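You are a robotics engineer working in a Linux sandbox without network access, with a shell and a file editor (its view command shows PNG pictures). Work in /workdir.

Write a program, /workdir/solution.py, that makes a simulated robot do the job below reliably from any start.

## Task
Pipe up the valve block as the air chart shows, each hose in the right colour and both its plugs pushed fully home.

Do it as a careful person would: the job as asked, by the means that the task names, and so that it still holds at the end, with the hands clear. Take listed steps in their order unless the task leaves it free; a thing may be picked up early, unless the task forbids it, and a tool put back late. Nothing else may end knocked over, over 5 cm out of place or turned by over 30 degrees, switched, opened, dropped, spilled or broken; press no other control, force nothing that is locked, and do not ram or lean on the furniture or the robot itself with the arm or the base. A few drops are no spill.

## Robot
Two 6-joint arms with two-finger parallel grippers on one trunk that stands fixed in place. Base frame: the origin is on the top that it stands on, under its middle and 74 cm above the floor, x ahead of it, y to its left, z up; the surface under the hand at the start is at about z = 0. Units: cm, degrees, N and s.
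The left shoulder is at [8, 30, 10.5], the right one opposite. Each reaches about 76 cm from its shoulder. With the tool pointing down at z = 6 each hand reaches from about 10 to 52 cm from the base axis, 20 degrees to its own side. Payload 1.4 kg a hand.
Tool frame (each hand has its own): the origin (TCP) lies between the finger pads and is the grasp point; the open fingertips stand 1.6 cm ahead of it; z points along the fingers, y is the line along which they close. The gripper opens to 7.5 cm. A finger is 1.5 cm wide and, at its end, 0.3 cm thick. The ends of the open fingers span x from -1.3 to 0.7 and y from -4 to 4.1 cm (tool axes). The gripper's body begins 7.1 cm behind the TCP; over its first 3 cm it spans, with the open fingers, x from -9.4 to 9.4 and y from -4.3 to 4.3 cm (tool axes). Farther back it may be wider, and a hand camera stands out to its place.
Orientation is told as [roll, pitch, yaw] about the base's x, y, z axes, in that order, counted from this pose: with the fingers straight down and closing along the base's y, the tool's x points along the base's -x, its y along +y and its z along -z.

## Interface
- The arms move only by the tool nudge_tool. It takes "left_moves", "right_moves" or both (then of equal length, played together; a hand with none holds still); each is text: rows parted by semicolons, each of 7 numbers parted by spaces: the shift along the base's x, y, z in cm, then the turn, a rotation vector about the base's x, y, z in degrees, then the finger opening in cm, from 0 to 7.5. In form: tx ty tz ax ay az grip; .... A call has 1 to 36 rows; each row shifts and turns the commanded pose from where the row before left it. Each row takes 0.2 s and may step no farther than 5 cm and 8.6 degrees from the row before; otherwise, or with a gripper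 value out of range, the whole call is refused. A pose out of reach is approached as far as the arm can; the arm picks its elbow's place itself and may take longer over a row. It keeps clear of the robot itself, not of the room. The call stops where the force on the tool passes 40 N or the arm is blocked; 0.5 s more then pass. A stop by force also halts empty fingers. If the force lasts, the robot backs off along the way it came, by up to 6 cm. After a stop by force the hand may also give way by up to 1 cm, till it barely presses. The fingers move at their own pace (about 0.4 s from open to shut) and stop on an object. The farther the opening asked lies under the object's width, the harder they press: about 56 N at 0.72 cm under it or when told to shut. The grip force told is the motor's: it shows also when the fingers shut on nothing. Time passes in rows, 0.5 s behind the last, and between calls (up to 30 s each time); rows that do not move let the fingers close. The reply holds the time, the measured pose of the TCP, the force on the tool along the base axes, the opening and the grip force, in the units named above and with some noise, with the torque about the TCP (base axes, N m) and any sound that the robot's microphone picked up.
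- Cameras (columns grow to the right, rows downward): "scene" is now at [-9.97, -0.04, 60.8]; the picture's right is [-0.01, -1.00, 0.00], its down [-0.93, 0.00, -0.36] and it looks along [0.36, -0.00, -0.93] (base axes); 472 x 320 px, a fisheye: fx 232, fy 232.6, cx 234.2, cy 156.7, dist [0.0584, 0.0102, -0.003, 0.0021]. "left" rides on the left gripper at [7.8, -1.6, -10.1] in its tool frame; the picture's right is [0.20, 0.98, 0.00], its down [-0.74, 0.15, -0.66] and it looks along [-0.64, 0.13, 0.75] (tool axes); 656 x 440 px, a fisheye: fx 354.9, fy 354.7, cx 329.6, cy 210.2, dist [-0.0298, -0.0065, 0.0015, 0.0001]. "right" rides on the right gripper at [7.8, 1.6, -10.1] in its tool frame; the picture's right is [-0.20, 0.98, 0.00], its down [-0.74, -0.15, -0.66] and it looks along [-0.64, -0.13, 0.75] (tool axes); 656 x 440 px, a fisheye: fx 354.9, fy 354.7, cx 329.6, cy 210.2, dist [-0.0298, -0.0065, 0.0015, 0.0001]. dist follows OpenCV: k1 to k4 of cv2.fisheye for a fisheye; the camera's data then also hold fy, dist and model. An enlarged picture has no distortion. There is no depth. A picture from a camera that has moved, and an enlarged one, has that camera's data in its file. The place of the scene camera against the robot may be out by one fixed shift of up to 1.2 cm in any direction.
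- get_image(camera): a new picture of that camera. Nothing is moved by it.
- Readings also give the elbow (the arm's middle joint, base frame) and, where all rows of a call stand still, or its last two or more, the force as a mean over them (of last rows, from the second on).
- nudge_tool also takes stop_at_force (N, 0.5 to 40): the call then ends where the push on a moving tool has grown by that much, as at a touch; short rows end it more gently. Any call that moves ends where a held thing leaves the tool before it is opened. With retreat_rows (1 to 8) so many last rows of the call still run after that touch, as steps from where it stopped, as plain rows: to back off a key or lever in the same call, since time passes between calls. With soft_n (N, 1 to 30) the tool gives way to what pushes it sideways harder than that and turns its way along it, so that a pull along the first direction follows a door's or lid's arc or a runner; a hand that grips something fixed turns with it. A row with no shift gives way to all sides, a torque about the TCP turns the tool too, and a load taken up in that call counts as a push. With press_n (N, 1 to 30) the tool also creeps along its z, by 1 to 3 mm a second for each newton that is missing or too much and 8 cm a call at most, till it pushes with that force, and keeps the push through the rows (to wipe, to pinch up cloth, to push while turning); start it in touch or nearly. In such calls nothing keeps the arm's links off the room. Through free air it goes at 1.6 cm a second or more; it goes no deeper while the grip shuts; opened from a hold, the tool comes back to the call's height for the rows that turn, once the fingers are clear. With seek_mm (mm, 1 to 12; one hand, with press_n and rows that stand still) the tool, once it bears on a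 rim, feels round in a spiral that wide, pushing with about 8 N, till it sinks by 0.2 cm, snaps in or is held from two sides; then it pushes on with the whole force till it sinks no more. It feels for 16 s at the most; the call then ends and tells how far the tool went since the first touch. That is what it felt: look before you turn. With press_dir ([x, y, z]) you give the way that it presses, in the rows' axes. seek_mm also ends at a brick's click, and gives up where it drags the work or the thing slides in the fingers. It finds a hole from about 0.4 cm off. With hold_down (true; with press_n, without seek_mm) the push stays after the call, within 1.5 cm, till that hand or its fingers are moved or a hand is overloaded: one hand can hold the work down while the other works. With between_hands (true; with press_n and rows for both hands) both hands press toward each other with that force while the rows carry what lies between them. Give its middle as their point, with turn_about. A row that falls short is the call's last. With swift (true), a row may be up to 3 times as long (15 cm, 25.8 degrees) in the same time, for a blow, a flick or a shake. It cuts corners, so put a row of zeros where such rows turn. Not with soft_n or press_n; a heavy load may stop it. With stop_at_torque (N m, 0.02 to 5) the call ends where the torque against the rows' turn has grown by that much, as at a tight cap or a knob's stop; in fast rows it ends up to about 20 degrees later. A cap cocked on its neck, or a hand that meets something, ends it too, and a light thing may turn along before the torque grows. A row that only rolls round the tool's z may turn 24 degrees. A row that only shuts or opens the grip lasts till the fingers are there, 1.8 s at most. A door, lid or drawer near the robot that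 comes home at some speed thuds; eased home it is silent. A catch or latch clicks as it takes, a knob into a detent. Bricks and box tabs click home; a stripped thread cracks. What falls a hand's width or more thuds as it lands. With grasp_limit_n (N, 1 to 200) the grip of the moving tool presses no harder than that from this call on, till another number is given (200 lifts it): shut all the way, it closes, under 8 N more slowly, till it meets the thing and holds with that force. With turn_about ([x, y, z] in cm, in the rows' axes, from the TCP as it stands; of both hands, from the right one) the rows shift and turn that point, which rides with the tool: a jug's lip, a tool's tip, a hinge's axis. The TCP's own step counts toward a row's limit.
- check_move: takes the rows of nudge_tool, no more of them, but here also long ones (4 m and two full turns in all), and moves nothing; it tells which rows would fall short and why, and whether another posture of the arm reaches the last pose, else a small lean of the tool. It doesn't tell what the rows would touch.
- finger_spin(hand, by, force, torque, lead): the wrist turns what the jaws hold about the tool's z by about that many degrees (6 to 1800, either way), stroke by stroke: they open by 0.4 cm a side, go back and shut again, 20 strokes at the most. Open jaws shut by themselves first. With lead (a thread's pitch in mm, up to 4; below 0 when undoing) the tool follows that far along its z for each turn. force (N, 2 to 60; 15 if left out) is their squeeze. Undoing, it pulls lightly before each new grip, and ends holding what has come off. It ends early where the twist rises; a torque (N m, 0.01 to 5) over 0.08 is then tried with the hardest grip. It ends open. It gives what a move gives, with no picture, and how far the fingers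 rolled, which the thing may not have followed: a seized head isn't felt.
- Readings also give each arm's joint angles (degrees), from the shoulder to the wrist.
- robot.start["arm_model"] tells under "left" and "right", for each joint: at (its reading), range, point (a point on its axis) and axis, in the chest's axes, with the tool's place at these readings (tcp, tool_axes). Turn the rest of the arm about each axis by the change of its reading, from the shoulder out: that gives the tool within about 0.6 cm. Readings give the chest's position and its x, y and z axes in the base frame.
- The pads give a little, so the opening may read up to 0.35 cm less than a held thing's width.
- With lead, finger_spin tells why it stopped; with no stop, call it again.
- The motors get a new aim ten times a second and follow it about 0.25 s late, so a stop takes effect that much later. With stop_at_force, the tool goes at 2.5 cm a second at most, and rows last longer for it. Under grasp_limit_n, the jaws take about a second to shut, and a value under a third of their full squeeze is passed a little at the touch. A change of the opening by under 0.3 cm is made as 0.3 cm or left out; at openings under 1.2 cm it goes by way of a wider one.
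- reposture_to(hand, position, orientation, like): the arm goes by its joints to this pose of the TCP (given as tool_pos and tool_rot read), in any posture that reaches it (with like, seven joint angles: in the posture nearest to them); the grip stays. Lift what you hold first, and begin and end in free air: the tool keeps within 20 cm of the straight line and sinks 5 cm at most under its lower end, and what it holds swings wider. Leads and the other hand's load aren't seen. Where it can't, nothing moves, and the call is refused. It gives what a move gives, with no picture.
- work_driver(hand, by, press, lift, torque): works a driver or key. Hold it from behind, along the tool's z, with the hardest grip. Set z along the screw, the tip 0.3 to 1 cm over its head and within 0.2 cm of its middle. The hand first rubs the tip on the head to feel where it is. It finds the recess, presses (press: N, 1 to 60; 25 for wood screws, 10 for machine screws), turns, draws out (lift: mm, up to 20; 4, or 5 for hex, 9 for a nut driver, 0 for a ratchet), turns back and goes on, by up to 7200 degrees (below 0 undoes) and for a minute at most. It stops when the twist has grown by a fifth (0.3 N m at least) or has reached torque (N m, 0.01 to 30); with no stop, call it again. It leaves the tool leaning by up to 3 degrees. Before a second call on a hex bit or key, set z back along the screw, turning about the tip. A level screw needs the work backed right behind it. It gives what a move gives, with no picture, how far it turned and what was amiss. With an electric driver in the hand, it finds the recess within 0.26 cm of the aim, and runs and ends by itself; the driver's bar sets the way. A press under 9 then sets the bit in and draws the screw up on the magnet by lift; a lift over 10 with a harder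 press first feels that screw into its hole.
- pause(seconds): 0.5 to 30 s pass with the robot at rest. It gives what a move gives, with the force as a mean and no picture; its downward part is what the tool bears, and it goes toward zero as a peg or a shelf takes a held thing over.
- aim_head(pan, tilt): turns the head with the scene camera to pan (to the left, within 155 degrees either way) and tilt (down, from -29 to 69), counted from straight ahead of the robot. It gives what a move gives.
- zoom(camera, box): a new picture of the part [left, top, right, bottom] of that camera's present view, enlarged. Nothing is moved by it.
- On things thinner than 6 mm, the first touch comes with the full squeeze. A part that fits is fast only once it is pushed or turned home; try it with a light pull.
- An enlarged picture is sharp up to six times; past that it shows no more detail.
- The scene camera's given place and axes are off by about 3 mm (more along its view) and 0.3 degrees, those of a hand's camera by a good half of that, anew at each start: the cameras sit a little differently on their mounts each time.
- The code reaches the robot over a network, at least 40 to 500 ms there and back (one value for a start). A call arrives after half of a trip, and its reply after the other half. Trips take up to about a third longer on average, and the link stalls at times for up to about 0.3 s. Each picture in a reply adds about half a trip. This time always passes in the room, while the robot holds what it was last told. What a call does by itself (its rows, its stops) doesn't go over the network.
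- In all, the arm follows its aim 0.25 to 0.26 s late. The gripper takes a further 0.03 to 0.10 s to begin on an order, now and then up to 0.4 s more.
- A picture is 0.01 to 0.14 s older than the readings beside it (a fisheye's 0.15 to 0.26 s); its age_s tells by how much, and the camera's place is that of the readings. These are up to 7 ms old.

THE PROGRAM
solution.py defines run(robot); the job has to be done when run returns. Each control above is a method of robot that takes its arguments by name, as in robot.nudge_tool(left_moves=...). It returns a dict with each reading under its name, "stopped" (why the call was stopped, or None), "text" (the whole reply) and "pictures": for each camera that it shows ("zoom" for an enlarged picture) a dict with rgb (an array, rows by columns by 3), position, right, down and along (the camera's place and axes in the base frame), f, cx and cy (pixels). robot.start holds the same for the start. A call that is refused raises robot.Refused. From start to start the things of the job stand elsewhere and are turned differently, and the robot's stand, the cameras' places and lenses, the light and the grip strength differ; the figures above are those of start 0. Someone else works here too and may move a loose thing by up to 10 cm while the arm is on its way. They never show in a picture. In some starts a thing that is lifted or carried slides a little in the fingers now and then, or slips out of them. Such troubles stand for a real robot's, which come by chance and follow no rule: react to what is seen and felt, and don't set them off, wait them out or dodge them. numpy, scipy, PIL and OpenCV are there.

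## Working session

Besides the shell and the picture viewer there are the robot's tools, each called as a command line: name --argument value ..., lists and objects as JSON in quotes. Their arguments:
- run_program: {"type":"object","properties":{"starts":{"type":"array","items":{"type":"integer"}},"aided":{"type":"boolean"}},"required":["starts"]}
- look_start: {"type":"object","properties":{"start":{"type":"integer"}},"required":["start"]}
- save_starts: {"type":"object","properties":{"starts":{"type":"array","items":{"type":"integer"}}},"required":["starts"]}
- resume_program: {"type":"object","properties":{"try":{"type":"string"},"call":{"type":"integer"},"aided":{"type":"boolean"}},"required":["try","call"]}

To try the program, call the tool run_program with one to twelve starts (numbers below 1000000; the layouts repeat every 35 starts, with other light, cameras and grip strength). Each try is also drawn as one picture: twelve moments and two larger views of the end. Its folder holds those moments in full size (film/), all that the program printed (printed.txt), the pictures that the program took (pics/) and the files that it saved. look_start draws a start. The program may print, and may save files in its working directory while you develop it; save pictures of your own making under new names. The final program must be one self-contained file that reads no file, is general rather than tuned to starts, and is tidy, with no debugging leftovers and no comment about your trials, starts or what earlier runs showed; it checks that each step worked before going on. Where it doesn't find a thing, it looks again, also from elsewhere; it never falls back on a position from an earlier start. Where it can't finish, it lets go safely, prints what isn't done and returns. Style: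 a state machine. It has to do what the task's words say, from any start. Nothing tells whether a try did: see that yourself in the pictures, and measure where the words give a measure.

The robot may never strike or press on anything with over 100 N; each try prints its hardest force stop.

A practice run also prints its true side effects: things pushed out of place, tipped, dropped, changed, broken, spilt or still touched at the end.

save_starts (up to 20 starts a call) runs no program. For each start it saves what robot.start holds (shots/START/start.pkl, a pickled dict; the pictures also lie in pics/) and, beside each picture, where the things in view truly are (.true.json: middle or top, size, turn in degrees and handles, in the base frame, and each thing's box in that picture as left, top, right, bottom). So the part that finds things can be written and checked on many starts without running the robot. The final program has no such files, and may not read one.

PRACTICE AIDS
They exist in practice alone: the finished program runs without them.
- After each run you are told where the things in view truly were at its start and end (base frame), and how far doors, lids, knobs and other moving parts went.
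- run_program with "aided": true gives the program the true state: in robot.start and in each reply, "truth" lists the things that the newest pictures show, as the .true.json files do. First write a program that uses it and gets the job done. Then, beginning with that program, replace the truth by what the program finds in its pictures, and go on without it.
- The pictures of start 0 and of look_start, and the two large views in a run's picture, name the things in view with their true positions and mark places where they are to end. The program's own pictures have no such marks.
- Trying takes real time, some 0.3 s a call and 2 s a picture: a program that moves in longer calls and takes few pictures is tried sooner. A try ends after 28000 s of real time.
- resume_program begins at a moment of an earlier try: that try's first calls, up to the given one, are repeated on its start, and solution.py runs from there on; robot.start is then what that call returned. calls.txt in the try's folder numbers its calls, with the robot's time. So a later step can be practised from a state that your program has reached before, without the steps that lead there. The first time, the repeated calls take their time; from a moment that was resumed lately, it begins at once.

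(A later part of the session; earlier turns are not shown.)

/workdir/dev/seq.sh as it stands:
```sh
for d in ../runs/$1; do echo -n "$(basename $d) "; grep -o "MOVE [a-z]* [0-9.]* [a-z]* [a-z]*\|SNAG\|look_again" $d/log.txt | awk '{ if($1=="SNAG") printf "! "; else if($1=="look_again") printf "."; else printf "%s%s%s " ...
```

View /workdir/pics/m.png

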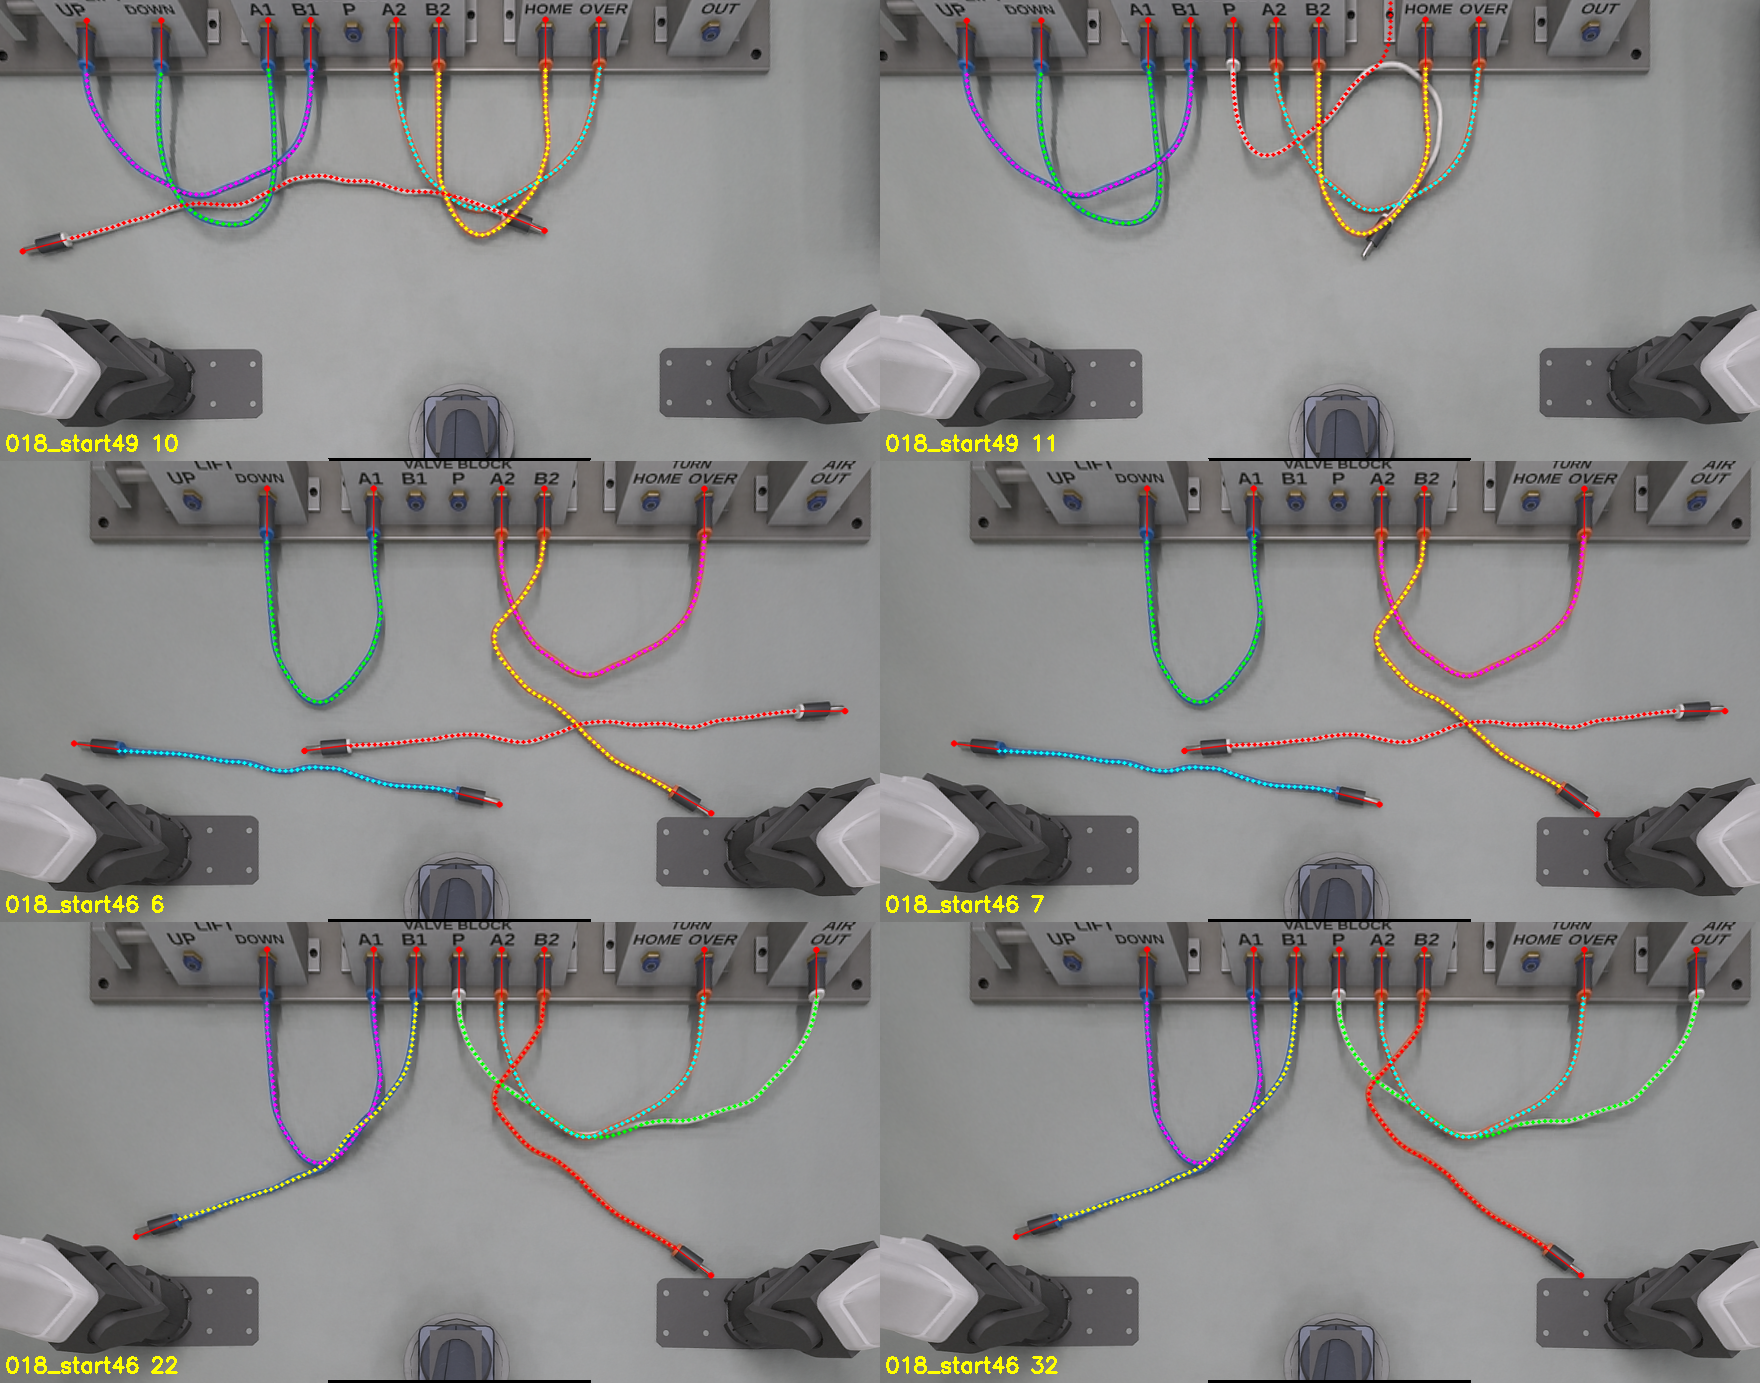

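```bash
cd /workdir/dev; for s in 18 51; do grep "MOVE\|SNAG" ../runs/018_start$s/log.txt | awk '/MOVE/{n++} {print n-1, $0}' | grep -v "MOVE fit [0-9.]* [a-z]* [bo]" | sed 's/port None (0.0, 0.0)//' | cut -c1-170; done
```

```text
5 [255 380s p114] MOVE shift 7.29 left orange [ 11.66 -32.53   0.7 ] -105.00  grip [ 19.63 -16.64   1.13] [-115.45   25.      0.  ] goal [24.12 -7.7   2.03]
6 [274 429s p121] MOVE shift 5.16 left orange [ 10.12 -25.68   0.7 ] -120.00  grip [ 13.6  -19.06   1.13] [-115.45   25.      0.  ] goal [ 18.27 -10.22   2.03]
7 [293 479s p128] MOVE shift 4.86 left orange [ 10.12 -23.88   0.7 ] -120.00  grip [ 12.85 -18.42   1.13] [-113.95   25.      0.  ] goal [17.34 -9.49  2.03]
8 [312 529s p135] MOVE shift 5.14 left orange [ 10.32 -25.28   0.7 ] -120.00  grip [ 14.29 -17.91   1.13] [-121.45   25.      0.  ] goal [19.01 -9.09  2.03]
9 [331 579s p142] MOVE shift 5.32 left orange [ 10.32 -25.68   0.7 ] -120.00  grip [ 13.89 -19.32   1.13] [-116.95   25.      0.  ] goal [ 18.81 -10.61   2.03]
10 [350 628s p149] MOVE shift 5.69 left orange [ 10.52 -26.28   0.7 ] -120.00  grip [ 14.03 -19.87   1.13] [-116.95   25.      0.  ] goal [ 18.84 -11.1    2.03]
11 [369 678s p156] MOVE shift 5.47 left orange [ 10.72 -26.08   0.7 ] -120.00  grip [ 14.16 -19.61   1.13] [-115.45   25.      0.  ] goal [ 18.87 -10.79   2.03]
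13 [433 802s p182] MOVE shift 4.94 left orange [ 10.12 -24.68   0.7 ] -120.00  grip [ 13.   -19.25   1.13] [-113.95   25.      0.  ] goal [ 17.74 -10.44   2.03]
14 [452 852s p189] MOVE shift 6.38 left orange [ 10.47 -26.84   0.7 ] -127.50  grip [ 14.19 -20.73   1.13] [-119.95   25.      0.  ] goal [ 19.42 -12.2    2.03]
15 [471 900s p196] MOVE shift 5.69 left orange [ 11.12 -26.48   0.7 ] -120.00  grip [ 14.41 -19.98   1.13] [-113.95   25.      0.  ] goal [ 18.94 -11.07   2.03]
16 [490 949s p203] MOVE shift 5.47 left orange [ 10.32 -25.88   0.7 ] -120.00  grip [ 13.92 -19.57   1.13] [-116.95   25.      0.  ] goal [ 18.9  -10.89   2.03]
17 [509 999s p210] MOVE shift 5.00 left orange [ 10.12 -24.88   0.7 ] -120.00  grip [ 13.51 -18.42   1.13] [-115.45   25.      0.  ] goal [18.17 -9.57  2.03]
18 [528 1050s p217] MOVE shift 4.79 left orange [ 10.12 -24.28   0.7 ] -120.00  grip [ 12.96 -18.97   1.13] [-113.95   25.      0.  ] goal [ 17.72 -10.17   2.03]
19 [547 1101s p224] MOVE shift 5.08 left orange [ 10.32 -25.68   0.7 ] -120.00  grip [ 14.42 -18.33   1.13] [-118.45   25.      0.  ] goal [19.3  -9.6   2.03]
20 [566 1150s p231] MOVE shift 5.65 left orange [ 10.72 -26.28   0.7 ] -120.00  grip [ 14.13 -19.9    1.13] [-115.45   25.      0.  ] goal [ 18.86 -11.09   2.03]
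21 [585 1200s p238] MOVE fit 9.81 right white [18.87 22.95  0.7 ] 82.50 port 4 (0, 0) grip [18.64 21.18  1.57] [82.5 38.   0. ] goal [29.47  0.34  5.37]
22 [637 1285s p260] MOVE shift 3.06 left blue [26.99 12.39  0.7 ] 45.00  grip [22.31  7.18  1.18] [-119.95    8.      0.  ] goal [20.13 26.55  2.08]
24 [708 1424s p289] MOVE shift 4.43 right orange [ 10.12 -23.48   0.7 ] -120.00  grip [ 15.75 -13.39   1.18] [48.05  8.   -0.  ] goal [ 24.73 -28.15   2.08]
26 [775 1552s p317] MOVE shift 8.58 left white [ 0.52 -8.08  0.7 ] -120.00  grip [13.11  8.15  1.18] [-155.95    8.      0.  ] goal [19.26 16.04  2.08]
27 [794 1604s p324] MOVE shift 6.99 left white [5.26 1.27 0.7 ] -105.00  grip [ 9.04 11.43  1.13] [-113.95   25.      0.  ] goal [17.72 16.39  2.03]
28 [813 1653s p331] MOVE shift 9.57 left white [ 1.56 12.07  0.7 ] -142.50  grip [17.03 20.63  1.18] [-11.95   8.     0.  ] goal [25.77 25.49  2.08]
29 [832 1698s p338] MOVE shift 7.78 left white [ 8.92 19.93  0.7 ] -150.00  grip [20.42 25.57  1.13] [ 9.05 25.    0.  ] goal [29.43 29.9   2.03]
30 [851 1742s p345] MOVE push 0.00 left blue [36.15 25.34  4.5 ] 0.05 port 0 (0.0, 0.0) grip [34.37 25.34  5.37] [ 0.05 38.    0.  ] goal None
31 [878 1784s p357] MOVE shift 5.50 left white [21.16 34.33  0.7 ] 142.50  grip [24.39 31.66  1.13] [-38.95  25.     0.  ] goal [26.19 21.83  2.03]
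32 [897 1827s p364] MOVE shift 16.64 left white [38.32 28.41  0.6 ] 60.05  grip [30.46 11.31  1.2 ] [-123.25    8.     21.  ] goal [26.41  2.17  2.1 ]
33 [916 1877s p371] MOVE shift 7.68 left white [36.78 20.36  0.6 ] 46.05  grip [31.69 13.8   1.2 ] [-106.45    8.     21.  ] goal [21.77 12.96  2.2 ]
33 [919 1892s p372] SNAG the hose is not where it was 
34 [928 1906s p378] MOVE shift 12.00 left white [36.81 20.37  0.6 ] 46.05  grip [31.65 13.85  1.2 ] [-109.45    8.     21.  ] goal [25.66  5.84  2.1 ]
34 [931 1922s p379] SNAG the hose is not where it was 
35 [940 1935s p385] MOVE shift 16.06 left white [36.53 19.89  0.6 ] 46.05  grip [31.87 14.47  1.2 ] [-110.95    8.     21.  ] goal [18.9 13.9  2.2]
35 [943 1951s p386] SNAG the hose is not where it was 
36 [952 1964s p392] MOVE shift 17.78 right white [36.53 19.89  0.6 ] 46.05  grip [28.33  6.96  1.13] [35.44 25.    0.  ] goal [23.06 -1.54  2.03]
36 [961 1996s p393] SNAG stopped in row 8 (right hand): the force on the tool changed by as much as was asked; the commanded pose now lies on the row's line, as far along
37 [972 2014s p399] MOVE push 0.00 left blue [36.3   8.34  4.5 ] 0.05 port 2 (0.0, 0.0) grip [34.53  8.34  5.37] [ 0.05 38.    0.  ] goal None
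38 [1006 2068s p413] MOVE shift 27.38 left white [56.51 19.21  0.6 ] 0.05  grip [33.05 12.77  1.2 ] [-109.45    8.     21.  ] goal [23.41 10.1   2.1 ]
38 [1009 2083s p414] SNAG the hose is not where it was 
39 [1018 2097s p420] MOVE shift 31.88 left white [56.51 19.21  0.6 ] 0.05  grip [33.05 12.77  1.2 ] [-109.45    8.     21.  ] goal [23.41 10.1   2.1 ]
39 [1021 2112s p421] SNAG the hose is not where it was 
40 [1030 2125s p427] MOVE shift 36.44 left white [56.38 19.86  0.6 ] 0.05  grip [33.07 12.71  1.2 ] [-109.45    8.     21.  ] goal [23.52  9.75  2.1 ]
40 [1033 2141s p428] SNAG the hose is not where it was 
41 [1042 2154s p434] MOVE shift 40.77 left white [56.31 19.26  0.6 ] 0.05  grip [32.99 12.68  1.2 ] [-109.45    8.     21.  ] goal [23.37  9.94  2.1 ]
41 [1045 2170s p435] SNAG the hose is not where it was 
42 [1054 2183s p441] MOVE shift 45.38 left white [56.51 19.21  0.6 ] 0.05  grip [33.05 12.77  1.2 ] [-109.45    8.     21.  ] goal [23.41 10.1   2.1 ]
42 [1057 2199s p442] SNAG the hose is not where it was 
43 [1066 2213s p448] MOVE shift 49.88 left white [56.51 19.21  0.6 ] 0.05  grip [33.05 12.77  1.2 ] [-109.45    8.     21.  ] goal [23.41 10.1   2.1 ]
43 [1069 2228s p449] SNAG the hose is not where it was 
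44 [1078 2242s p455] MOVE shift 54.38 left white [56.51 19.21  0.6 ] 0.05  grip [33.05 12.77  1.2 ] [-109.45    8.     21.  ] goal [23.41 10.1   2.1 ]
44 [1081 2257s p456] SNAG the hose is not where it was 
45 [1090 2271s p462] MOVE shift 59.92 left white [56.36 17.93  0.6 ] -5.95  grip [32.74 11.52  1.2 ] [-109.45    8.     21.  ] goal [23.09  8.87  2.1 ]
46 [1109 2319s p469] MOVE fit 1.42 right white [21.99 26.91  0.7 ] 112.50 port 9 (0, -14) grip [22.48 25.19  1.54] [112.5  38.  -14. ] goal [ 29.5  -33.16   5.37]
46 [1113 2335s p471] SNAG the plug is not where it was 
47 [1122 2350s p477] MOVE fit 6.92 right white [21.99 26.91  0.7 ] 112.50 port 9 (0, -14) grip [22.48 25.19  1.54] [112.5  38.  -14. ] goal [ 29.5  -33.16   5.37]
3 [154 259s p69] MOVE shift 5.66 right orange [ 16.26 -35.53   0.7 ] -105.00  grip [ 19.56 -23.     1.2 ] [59.98  8.   21.  ] goal [ 22.95 -26.62   2.1 ]
5 [228 409s p100] SNAG stopped in row 3 (left hand): the force on the tool changed by as much as was asked; the commanded pose now lies on the row's line, as far along as
9 [377 661s p166] MOVE shift 2.16 left blue [27.13 -5.64  0.7 ] -52.50  grip [24.36 -2.11  1.18] [-48.02   8.     0.  ] goal [23.63  2.84  2.08]
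11 [446 795s p194] MOVE shift 2.28 left white [17.53 29.75  0.7 ] 97.50  grip [18.17 20.9   1.18] [-87.   8.   0.] goal [20.96 32.87  2.08]
12 [465 846s p201] MOVE fit 0.00 left white [20.53 41.75  0.7 ] 97.50 port 4 (0, 0) grip [20.76 39.98  1.57] [97.5 38.   0. ] goal [29.78 -0.43  5.37]
13 [515 942s p221] MOVE shift 8.69 left white [ 16.41 -30.91   0.7 ] -67.50  grip [ 12.29 -14.69   1.13] [-91.51  25.     0.  ] goal [16.57 -5.66  2.03]
14 [534 992s p228] MOVE shift 6.02 right white [ 11.94 -26.33   0.7 ] -75.00  grip [  9.98 -14.75   1.2 ] [98.98  8.   21.  ] goal [ 19.52 -21.28   2.1 ]
14 [537 1009s p229] SNAG the hose is not where it was 
15 [546 1022s p235] MOVE shift 8.68 right white [ 11.94 -26.33   0.7 ] -75.00  grip [  9.82 -11.2    1.18] [80.98  8.    0.  ] goal [15.12 -2.72  2.08]
16 [565 1072s p242] MOVE shift 8.16 right white [  8.94 -19.53   0.7 ] -75.00  grip [ 6.83 -6.46  1.2 ] [80.98  8.   21.  ] goal [ 16.81 -19.07   2.1 ]
17 [584 1125s p249] MOVE shift 5.80 right white [ 11.85 -27.07   0.7 ] -172.50  grip [ 18.77 -22.16   1.18] [94.47  8.    0.  ] goal [ 26.97 -16.43   2.08]
17 [587 1141s p250] SNAG the hose is not where it was 
18 [596 1154s p256] MOVE shift 5.97 left white [ 11.29 -29.21   0.7 ] -157.50  grip [ 16.06 -19.14   1.13] [-76.51  25.     0.  ] goal [ 20.56 -10.21   2.03]
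19 [615 1206s p263] MOVE shift 8.77 left white [ 12.93 -31.64   0.7 ] -52.50  grip [ 12.93 -13.76   1.13] [-109.51   25.      0.  ] goal [19.3  -6.05  2.03]
20 [634 1257s p270] MOVE shift 5.95 left white [ 10.96 -29.33   0.7 ] -142.50  grip [ 15.41 -20.37   1.13] [-70.51  25.     0.  ] goal [ 20.12 -11.55   2.03]
21 [653 1309s p277] MOVE shift 6.74 left white [ 13.21 -30.39   0.7 ] -135.00  grip [ 15.04 -18.37   1.13] [-75.02  25.     0.  ] goal [16.68 -8.5   2.03]
22 [672 1360s p284] MOVE shift 4.67 left white [ 10.52 -25.28   0.7 ] -120.00  grip [ 13.72 -19.69   1.13] [-102.02   25.      0.  ] goal [ 18.85 -11.1    2.03]
23 [691 1413s p291] MOVE shift 8.08 right white [  9.93 -25.55   0.7 ] -97.50  grip [ 10.1  -11.66   1.18] [86.98  8.    0.  ] goal [16.62 -4.07  2.08]
24 [710 1462s p298] MOVE shift 8.23 right white [  7.12 -18.68   0.7 ] -120.00  grip [ 10.36 -10.73   1.2 ] [94.49  8.   21.  ] goal [19.1  -5.86  2.1 ]
24 [713 1479s p299] SNAG the hose is not where it was 
25 [722 1493s p305] MOVE shift 9.36 left white [  6.92 -18.68   0.7 ] -120.00  grip [14.38  3.5   1.13] [-136.52   25.      0.  ] goal [17.48 13.01  2.03]
26 [741 1547s p312] MOVE shift 7.17 left white [ 2.29 -5.21  0.7 ] -157.50  grip [12.79  6.95  1.13] [-121.51   25.      0.  ] goal [19.35 14.5   2.03]
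27 [760 1599s p319] MOVE shift 7.31 left white [-3.51  7.28  0.6 ] 161.98  grip [12.62 10.58  1.18] [-156.02    8.      0.  ] goal [22.41 12.59  2.08]
28 [779 1654s p326] MOVE shift 9.25 left white [-6.91  7.64  0.6 ] 179.98  grip [14.05  9.91  1.18] [-166.52    8.      0.  ] goal [22.36  4.35  2.08]
29 [798 1711s p333] MOVE shift 13.78 left white [23.78 13.26  0.6 ] 113.98  grip [25.7   8.95  1.18] [-66.02   8.     0.  ] goal [22.94 -0.66  2.08]
29 [807 1746s p334] SNAG stopped in row 8 (left hand): the force on the tool changed by as much as was asked; the commanded pose now lies on the row's line, as far along 
30 [818 1766s p340] MOVE push 0.00 left blue [36.6   7.57  4.5 ] -0.02 port 2 (0.0, 0.0) grip [34.82  7.57  5.37] [-0.02 38.    0.  ] goal None
31 [852 1826s p354] MOVE shift 15.66 left white [24.15 13.22  0.6 ] 111.99  grip [26.79  5.95  1.13] [-77.06  25.     0.  ] goal [30.14 -3.47  2.03]
31 [861 1857s p355] SNAG stopped in row 13 (left hand): the force on the tool changed by as much as was asked; the commanded pose now lies on the row's line, as far along
32 [872 1877s p361] MOVE shift 3.58 left white [4.72 2.48 0.7 ] 150.00  grip [14.07  1.78  1.13] [-130.51   25.      0.  ] goal [20.33  6.17  2.03]
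33 [891 1930s p368] MOVE shift 4.71 left white [4.32 3.48 0.7 ] 150.00  grip [13.98  3.63  1.13] [-132.02   25.      0.  ] goal [20.94  7.8   2.03]
34 [910 1983s p375] MOVE shift 5.19 left white [1.69 6.41 0.7 ] 157.50  grip [11.88  6.14  1.13] [-144.02   25.      0.  ] goal [21.86  5.62  2.03]
35 [929 2037s p382] MOVE shift 4.15 left white [ 6.85 -0.53  0.7 ] 172.50  grip [15.88  1.67  1.18] [-118.51    8.      0.  ] goal [23.58  7.92  2.08]
36 [948 2090s p389] MOVE shift 5.58 left white [1.09 5.21 0.7 ] 157.50  grip [12.06  5.73  1.13] [-142.51   25.      0.  ] goal [22.05  6.    2.03]
37 [967 2143s p396] MOVE shift 4.26 left white [6.65 0.47 0.7 ] 172.50  grip [14.55  1.07  1.13] [-138.02   25.      0.  ] goal [19.88 -4.3   2.03]
38 [986 2195s p403] MOVE shift 4.20 right white [11.89 -8.21  0.7 ] -157.50  grip [15.54 -6.56  1.13] [28.48 25.    0.  ] goal [24.63 -2.38  2.03]
39 [1005 2246s p410] MOVE shift 4.19 left white [ 12.32 -10.08   0.7 ] -150.00  grip [16.33 -7.68  1.18] [-142.52    8.      0.  ] goal [24.91 -2.54  2.08]
40 [1024 2299s p417] MOVE shift 4.42 right white [ 15.41 -11.19   0.7 ] -135.00  grip [18.36 -8.54  1.13] [43.48 25.    0.  ] goal [25.79 -1.84  2.03]
41 [1043 2348s p424] MOVE shift 4.20 left white [ 13.36 -10.53   0.7 ] -142.50  grip [16.89 -7.96  1.18] [-139.52    8.      0.  ] goal [24.96 -2.05  2.08]
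42 [1062 2401s p431] MOVE shift 4.54 left white [ 16.01 -11.39   0.7 ] -135.00  grip [19.39 -8.2   1.18] [-130.52    8.      0.  ] goal [26.65 -1.32  2.08]
43 [1081 2452s p438] MOVE shift 4.38 right white [ 18.21 -11.99   0.7 ] -135.00  grip [22.11 -6.18  1.18] [85.5  8.   0. ] goal [18.52  9.47  2.08]
44 [1100 2505s p445] MOVE fit 1.27 right white [ 4.87 15.64  0.7 ] 127.50 port 9 (0, 14) grip [ 6.11 14.35  1.54] [127.5  38.   14. ] goal [ 29.77 -33.93   5.37]
```

```bash
cd /workdir/dev; ls; wc -l src/*; cat build.sh
```

```text
a1.py
a2.py
a3.py
a4.py
base.py
build.sh
cam.py
depths.py
drift.py
e1.py
e2.py
e3.py
e4.py
e5.py
e6.py
e7.py
e8.py
e9.py
grips.py
h1.py
h2.py
held.pkl
heldrows.pkl
heldrows2.pkl
heldset.py
heldtest.py
lib.py
m1.py
m2.py
mont.py
o1.py
o2.py
o3.py
o4.py
offrows.pkl
offs.py
probe15.py
rec.py
replay.py
s1.py
s2.py
s3.py
s4.py
seq.sh
shiftrows.npy
src
src_014
src_016
src_018
sumlog.py
t1.py
t10.py
t11.py
t12.py
t13.py
t14.py
t15.py
t16.py
t17.py
t18.py
t19.py
t2.py
t20.py
t21.py
t22.py
t23.py
t24.py
t25.py
t26.py
t27.py
t28.py
t3.py
t4.py
t5.py
t6.py
t7.py
t8.py
t9.py
t_ik.py
tidy.py
v.py
   48 src/p0_head.py
  257 src/p1_geom.py
  234 src/p2_jig.py
  177 src/p3_plug.py
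  243 src/p4_table.py
  322 src/p5_plan.py
  144 src/p6_rig.py
  427 src/p7_job.py
 1852 total
#!/bin/bash
# build.sh dev | clean
cd /workdir
if [ "$1" = clean ]; then cat dev/src/p*.py | grep -v '# DEV$' | cat -s > /tmp/s.py; python dev/tidy.py /tmp/s.py > solution.py
else cat dev/src/p*.py dev/rec.py "${@:2}" > solution.py; fi
python -m py_compile solution.py && wc -l solution.py
```

```bash
cd /workdir/dev; cat src/p5*
```

```text
# ---------------------------------------------------------------- planning

GRIP_BACK = 3.35
PAD = np.array([0.0, 0.0, 1.1])
FINGER_END = np.array([0.3, 0.0, 1.6])
OPENING = 2.8
STANDOFF = 3.5
LIFT = 7.0
LEAST_MARGIN = 3.0
STIFF_LENGTH = 11.0
GRIP_STYLES = [(turn, roll) for turn in (0, -15, 15) for roll in (0, -14, 14)]
HOSE_STYLES = [(turn, *tilt) for turn in (0, 180) for tilt in ((8, 0), (25, 0), (8, -21), (8, 21))]
LOOKOUTS = [np.array([x, y, z]) for x, y, z in (
    (0, 0, 5.0), (-2, 0, 5.0), (0, 0, 7.0), (2, 0, 5.0), (0, -2.5, 6.0), (0, 2.5, 6.0), (-4, 0, 5.0), (-3, 0, 7.0),
    (0, 0, 9.0), (0, 0, 3.5), (-2.5, 0, 3.5))]
JIG_BOXES = [([-0.3, -41.0, -5.0], [30.0, 37.0, -3.7]), ([0.0, -37.0, -5.0], [30.0, 36.0, 4.6]),
             ([1.5, -41.0, -5.0], [30.0, 37.0, 6.9]), ([2.8, -41.0, -5.0], [30.0, 37.0, 8.6]),
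             ([17.0, -26.0, -5.0], [30.0, 26.0, 35.0])]
ROBOT_COLUMNS = np.array([(0.0, 0.0, 5.3, 60.0)] + [
    (base[0], base[1] + aside, 3.7, top)
    for base in ARM_BASE.values() for aside, top in ((0, 16.0), (-6.5, 2.0), (6.5, 2.0))])


def hand_points(side):
    """The outline of the gripper with its camera and wrist, in the tool's frame."""
    fingers = [np.linspace([tip, sign * (OPENING / 2 + 0.3), 1.6], [root, sign * (OPENING / 2 + 2.0), -5.3], 6)
               for tip, root in ((0.7, 1.4), (-1.3, -9.4)) for sign in (-1, 1)]
    rail = itertools.product((1.4, -4.0, -9.4), (-4.3, 0.0, 4.3), (-7.1, -10.1))
    wrist = itertools.product((0.0, -8.8), (-4.0, 4.0), (-15.0, -22.0))
    camera = np.array([8.8, -1.8 * SIDES[side], -11.2]) + list(itertools.product((-2.0, 0.0, 2.0), repeat=3))
    return np.vstack([*fingers, list(rail), list(wrist), camera])


HAND = {side: hand_points(side) for side in SIDES}


def plug_grip(plug, turn=0.0, roll=0.0):
    """The hand's pose that holds a plug by its body, with the camera over the hose."""
    pitch = np.clip(np.degrees(np.arcsin(plug.axis[2])), -7.0, 7.0)
    rot = tool_axes(bearing(plug.axis) + turn, LEAN + pitch, roll)
    return Pose(plug.at(GRIP_BACK) - rot @ PAD, rot)


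def hose_grip(point, along, turn, lean, roll):
    """The hand's pose whose fingertips reach the table on either side of a hose.
    Of a rolled hand's fingers, the lower one is nearer to the hose."""
    rot = tool_axes(bearing(along) + turn, lean, roll)
    return Pose(np.append(point[:2], -0.45) - rot @ FINGER_END + rot[2, 1] * rot[:, 1], rot)


def port_grip(jig, port, depth):
    return plug_grip(plug_in_port(jig, port, None, depth))


def polar_pose(side, radius, outward, height=TRAVEL_Z, lean=30.0):
    azimuth = SIDES[side] * outward
    return Pose(ARM_BASE[side] + radius * heading(azimuth) + height * UP, tool_axes(azimuth, lean))


def joined(side, poses):
    return [pose for start, goal in zip(poses, poses[1:]) for pose in swung(side, start, goal)]


def parking_poses(side):
    return [polar_pose(side, 30.0, 100.0), polar_pose(side, 39.0, 135.0)]


def way_to_park(side, start):
    yaw, lean, roll = tool_angles(start.rot)
    top = Pose(np.append(start.pos[:2], max(TRAVEL_Z, start.pos[2])), tool_axes(yaw, max(lean, 12.0), roll))
    return straight(start, top) + joined(side, [top] + parking_poses(side))


def turning_pose(side, pose, radius=24.0):
    """A high pose in which the arm swings round its base to where it faces `pose`."""
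    return polar_pose(side, radius, SIDES[side] * bearing(pose.place(WRIST) - ARM_BASE[side]), 17.0)


class Room:
    """What the hands must keep clear of, and the ways that do."""

    def __init__(self, jig, table, seated):
        self.jig = jig
        boxes = JIG_BOXES + [port_point(port) + [[-3.3, -0.7, -0.7], [0.0, 0.7, 0.7]] for port in seated]
        totes = jig.local(table.points[table.totes > 0])
        for sign in SIDES.values():
            tote = totes[sign * totes[:, 1] > 42.0]
            if len(tote):
                boxes.append(([*tote[:, :2].min(axis=0) - 0.8, -5.0], [70.0, tote[:, 1].max() + 0.8, 3.2]))
        self.lows, self.highs = np.array(boxes).swapaxes(0, 1)

    def clearance(self, side, pose):
        """The free space round a hand, less what its true pose may be off by."""
        points = pose.place(HAND[side])[:, None]
        local = self.jig.local(points)
        boxes = np.linalg.norm(np.maximum(np.maximum(self.lows - local, local - self.highs), 0.0), axis=-1)
        columns = np.maximum(np.linalg.norm(points[..., :2] - ROBOT_COLUMNS[:, :2], axis=-1) - ROBOT_COLUMNS[:, 2],
                             points[..., 2] - ROBOT_COLUMNS[:, 3])
        slack = 0.2 + 0.07 * np.linalg.norm(HAND[side], axis=1)
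        own = min((columns.min(axis=1) - slack).min(), np.linalg.norm((pose.pos - ARM_BASE[side])[:2]) - 14.3)
        return min((boxes.min(axis=1) - slack).min(), 3.0 * own)

    def awkwardness(self, side, pose):
        """From 0 for an easy pose to about 5 for a tight one; infinite if it cannot be taken."""
        clearance = self.clearance(side, pose)
        margin = min(joint_margin(side, pose), joint_margin(side, pose.shifted(4.0 * UP))) if clearance > 0 else 0.0
        if margin < LEAST_MARGIN:
            return np.inf
        return 2.0 * ramp(margin, 18.0, LEAST_MARGIN) + 2.5 * ramp(clearance, 1.5, 0.0)

    def passable(self, side, path, room, floor):
        return all(pose.pos[2] > floor and self.clearance(side, pose) > room and joint_margin(side, pose) > 1.5
                   for pose in path)

    def way_in(self, side, grip):
        """Poses that lead from the turning pose to a lookout over `grip`, or None."""
        for offset in LOOKOUTS:
            lookout = grip.shifted(offset)
            if not self.passable(side, [lookout], 1.8, 0.0):
                continue
            for rise, radius in itertools.product((4.0, 2.0, 0.0), (24.0, 30.0, 19.0)):
                above = lookout.shifted(rise * UP)
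                turning = turning_pose(side, above, radius)
                path = [turning] + swung(side, turning, above) + [lookout]
                if self.passable(side, path, 1.6, lookout.pos[2] - 0.5):
                    return path
        return None

    def way_out(self, side, start):
        """Poses that lead from `start` up to a turning pose."""
        lifted = start.shifted(2.0 * UP)
        way = self.way_in(side, start)
        if way is None:
            top = lifted if joint_margin(side, lifted) > 1.5 else start
            return [top] + swung(side, top, turning_pose(side, top))
        return [start.toward(way[-1], 0.2).toward(lifted, 0.7)] + way[::-1]

    def way_across(self, side, start, goal):
        """Poses that lift something from `start`, carry it over and lower it to `goal`, or None."""
        for height, back in itertools.product((LIFT + 1.5, LIFT - 0.5), (0.0, 3.0, 6.0)):
            first, last = (Pose(np.append(pose.pos[:2], height), pose.rot) for pose in (start, goal))
            via = first.shifted(-back * AHEAD)
            for across in (straight(via, last), swung(side, via, last)):
                if self.passable(side, [first, via], 0.0, 0.0) and self.passable(side, across[1:], 0.7, 6.0):
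                    return [first, via] + across + [goal]
        return None


@dataclass
class Move:
    """One trip of a hand: it fits a plug, pushes home a half-fitted one, or only shifts a hose."""
    kind: str
    cost: float
    side: str
    plug: Plug
    grip: Pose
    goal: Pose = None
    port: int = None
    style: tuple = (0.0, 0.0)
    way_in: list = None
    way_across: list = None


def elbow_room(clutter, points):
    """The free space round some points; what hangs above the table takes more of it."""
    return (gaps(clutter, points) - 0.4 * (clutter[:, 2] - MAP_Z)).min()


def body_of(plug):
    return plug.at(np.array([[1.6], [2.6], [3.6], [4.4]]))


def crowding(clutter, plug):
    return 9.0 * ramp(elbow_room(clutter, body_of(plug)), 2.1, 0.9)


def loop_of(jig, line):
    """Roughly where the hose of a line will lie once it is fitted."""
    first, last = PORT_Y[list(line.ports)]
    depth = np.sqrt(max(2 * (HOSE_LENGTH[line.colour] / np.pi) ** 2 - (first - last) ** 2 / 4, 25.0))
    angles = np.linspace(0.0, np.pi, 60)
    return jig.place(np.column_stack([HOME_DEPTH - PLUG_LENGTH - depth * np.sin(angles),
                                      last + (first - last) * np.cos(angles / 2) ** 2,
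                                      (MAP_Z - PORT_Z) * np.sin(angles)]))


class Planner:
    """Chooses the next move: one hose at a time, and first those that others would cover."""

    def __init__(self, room, lines, hoses, failures, fruitless):
        self.room, self.lines, self.hoses, self.failures, self.fruitless = room, lines, hoses, failures, fruitless
        self.port_costs = {(side, port): room.awkwardness(side, port_grip(room.jig, port, -STANDOFF))
                           + ramp(joint_margin(side, port_grip(room.jig, port, HOME_DEPTH)), 25.0, 10.0) * 3.0
                           for side in SIDES for port in range(len(PORT_Y))}

    def next_move(self):
        """An easy fit if there is one, else a shift that makes it easy, else any fit."""
        shift_cost, options = 5.5 + self.fruitless, collections.defaultdict(list)
        for hose, plug, port, bias in self.wanted():
            fits = list(self.fits(hose, plug, port))
            easy = [move for move in fits if move.cost < shift_cost]
            options[bias + min((move.cost for move in easy), default=0.0)].append(easy)
            options[bias + shift_cost].append(self.shifts(hose, plug, port))
            options[bias + shift_cost + 20.0].append(fits)
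        moves = (self.first_passable(itertools.chain(*options[rank])) for rank in sorted(options))
        return next(filter(None, moves), None)

    def first_passable(self, moves):
        for move in sorted(moves, key=lambda move: move.cost)[:15]:
            move.way_across = move.way_across or self.room.way_across(move.side, move.grip, move.goal)
            move.way_in = move.way_across and self.room.way_in(move.side, move.grip)
            if move.way_in:
                return move
        return None

    def wanted(self):
        """The plugs that may be fitted next: each with its hose, its fitting and a bias."""
        taken = {plug.port for hose in self.hoses for plug in hose.plugs}
        begun = {hose.colour for hose in self.hoses if len(hose.loose()) == 1}
        for hose, line in itertools.product(self.hoses, self.lines):
            ports = [port for port in line.ports if port not in taken]
            if line.colour != hose.colour or len(ports) != len(hose.loose()):
                continue
            if len(ports) == 1 and any(plug.port in line.ports for plug in hose.plugs):
                yield hose, hose.loose()[0], ports[0], 5.0 * self.fruitless - 40.0
            elif len(ports) == 2 and hose.colour not in begun:
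                loop = loop_of(self.room.jig, line)
                buried = sum(ramp(elbow_room(loop, body_of(plug)), 3.2, 1.0)
                             * np.interp(self.room.jig.local(plug.middle)[0], (-9.0, -5.0), (1.0, 3.0))
                             for other in self.hoses if other is not hose for plug in other.loose())
                bias = 3.0 * buried + 2.5 * ramp(hose.path[:, 0].mean(), 34.0, 14.0)
                for plug, port in zip(sorted(hose.plugs, key=lambda plug: -plug.middle[1]), ports):
                    yield hose, plug, port, bias

    def clutter(self, hose, plug=None):
        """Points of all that lies about, but for a hose, or for a plug and the hose just behind it."""
        points = [other.path for other in self.hoses if other is not hose] + [
            other.at(np.arange(0.0, PLUG_LENGTH, 0.5)[:, None])
            for each in self.hoses for other in each.plugs if other is not plug]
        return np.vstack(points + ([hose.path_from(plug)[14:]] if plug else []))

    def setback(self, kind, side, place, port=None):
        """The cost of trying again what has failed before at this place or fitting."""
        return sum((2.0 + 2.5 * (move.side == side)) * (np.linalg.norm(move.grip.pos - place) < 3.0)
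                   + (port is not None and (move.side, move.port) == (side, port))
                   for move in self.failures if move.kind == kind)

    def fits(self, hose, plug, port):
        """Moves that fit a plug; none if it is hidden, or if it might be the end of another hose."""
        open_lines = (sum(line.colour == hose.colour for line in self.lines)
                      - sum(other.colour == hose.colour and not other.loose() for other in self.hoses))
        if not plug.score or (len(hose.loose()) == 1 and open_lines > 1 and hose.verdict < 1):
            return
        common = crowding(self.clutter(hose, plug), plug) + 0.01 * abs(PORT_Y[port]) + 2.0 * ramp(plug.score, 0.7, 0.3)
        for side, style in itertools.product(SIDES, GRIP_STYLES):
            grip = plug_grip(plug, *style)
            cost = (common + np.abs(style).sum() / 15.0 + self.setback("fit", side, grip.pos, port)
                    + self.room.awkwardness(side, grip) + self.port_costs[side, port])
            if np.isfinite(cost):
                yield Move("fit", cost, side, plug, grip, port_grip(self.room.jig, port, -STANDOFF), port, style)

    def push_for(self, plug):
        grip, standoff = plug_grip(plug), port_grip(self.room.jig, plug.port, -STANDOFF)
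        costs = {side: self.port_costs[side, plug.port] + self.setback("push", side, grip.pos) for side in SIDES}
        return self.first_passable(Move("push", cost, side, plug, grip, port=plug.port, way_across=[standoff])
                                   for side, cost in costs.items() if np.isfinite(cost))

    def resting_places(self, hose, plug, port):
        """Motions that would lay a plug where it is easy to take, each with its cost, best first.
        A hose springs back part of the way. The longer nothing is fitted, the more the choice varies."""
        whims = np.random.default_rng(self.fruitless)
        path, clutter = hose.path_from(plug), self.clutter(hose, plug)
        tied = len(hose.loose()) == 1
        anchor = path[max(len(path) - round(SAG_LENGTH / TRACE_STEP), 0)] if tied else path[-1]
        places = []
        for x, y, extra in itertools.product(np.arange(12.0, 29.0, 3.0), np.arange(-24.0, 25.0, 4.0), (0, -25, 25)):
            middle = np.array([x, plug.middle[1] + y, BODY_R])
            turn = spin(UP * (wrap(bearing(middle - anchor) - bearing(plug.middle - anchor)) + extra))
            motion = Pose(middle - turn @ plug.middle, turn)
            laid, distance = plug.moved(motion), np.linalg.norm(middle - plug.middle)
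            taut = np.linalg.norm(laid.at(PLUG_LENGTH) - path[-1]) > 0.92 * HOSE_LENGTH[plug.colour]
            if distance < 4.0 or (tied and taut):
                continue
            sprung = Plug(plug.colour, middle + 0.35 * (plug.middle - middle), unit(2 * laid.axis + plug.axis))
            outcomes = [sprung] + [laid.moved(ORIGIN.shifted(slip * AHEAD)) for slip in (-1.5, 1.5)]
            ease = min(np.minimum([self.room.awkwardness(side, plug_grip(each)) for each in outcomes],
                                  (8.0, np.inf, np.inf)).mean() + self.port_costs[side, port] for side in SIDES)
            push = max(np.linalg.norm(plug.middle - anchor) - np.linalg.norm(middle - anchor), 0.0)
            crowded = np.mean([crowding(clutter, each) for each in [laid] + outcomes])
            whim = whims.uniform(0.0, np.clip(self.fruitless - 1, 0, 6))
            places.append((ease + crowded + whim + 0.06 * distance + 0.1 * push + abs(extra) / 30.0, motion))
        return [place for place in sorted(places, key=lambda place: place[0])[:15] if np.isfinite(place[0])]

    @staticmethod
    def drags(plug, point):
        """Motions that draw a plug along behind a point of its hose, each with its cost."""
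        for length, veer in itertools.product((10.0, 6.0), (0.0, -40.0, 40.0)):
            pull = length * heading(bearing(point - plug.middle) + veer)
            yield 8.0 - length / 2 + abs(veer) / 40.0 + 0.2 * abs((point + pull)[0] - 22.0), ORIGIN.shifted(pull)

    def shifts(self, hose, plug, port):
        """Moves that take a hose behind its plug and lay the plug somewhere else.
        Farther back, the hose is too limp to steer the plug and can only drag it."""
        path, clutter, places = hose.path_from(plug), self.clutter(hose), self.resting_places(hose, plug, port)
        for index, side, style in itertools.product(range(4, min(len(path) - 2, 44), 2), SIDES, HOSE_STYLES):
            grip = hose_grip(path[index], path[index - 2] - path[index + 2], *style)
            cost = (self.room.awkwardness(side, grip) + 0.15 * index + self.setback("shift", side, grip.pos)
                    + abs(style[2]) / 10.0 + 9.0 * ramp(elbow_room(clutter, path[index][None]), 2.4, 1.0))
            if path[index, 2] > 1.5 or not np.isfinite(cost):
                continue
            tether = (len(path) - index) * TRACE_STEP - 2.5 if len(hose.loose()) == 1 else np.inf
            best = Move("shift", np.inf, side, plug, grip)
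            for ease, motion in [*(places if index * TRACE_STEP < STIFF_LENGTH else []), *self.drags(plug, path[index])]:
                goal = (motion @ grip).shifted(0.9 * UP)
                if cost + ease < best.cost and np.linalg.norm(goal.pos - path[-1]) < tether:
                    move = Move("shift", cost + ease + 0.5 * self.room.awkwardness(side, goal), side, plug, grip, goal)
                    best = min(best, move, key=lambda each: each.cost)
            if best.goal:
                yield best
```

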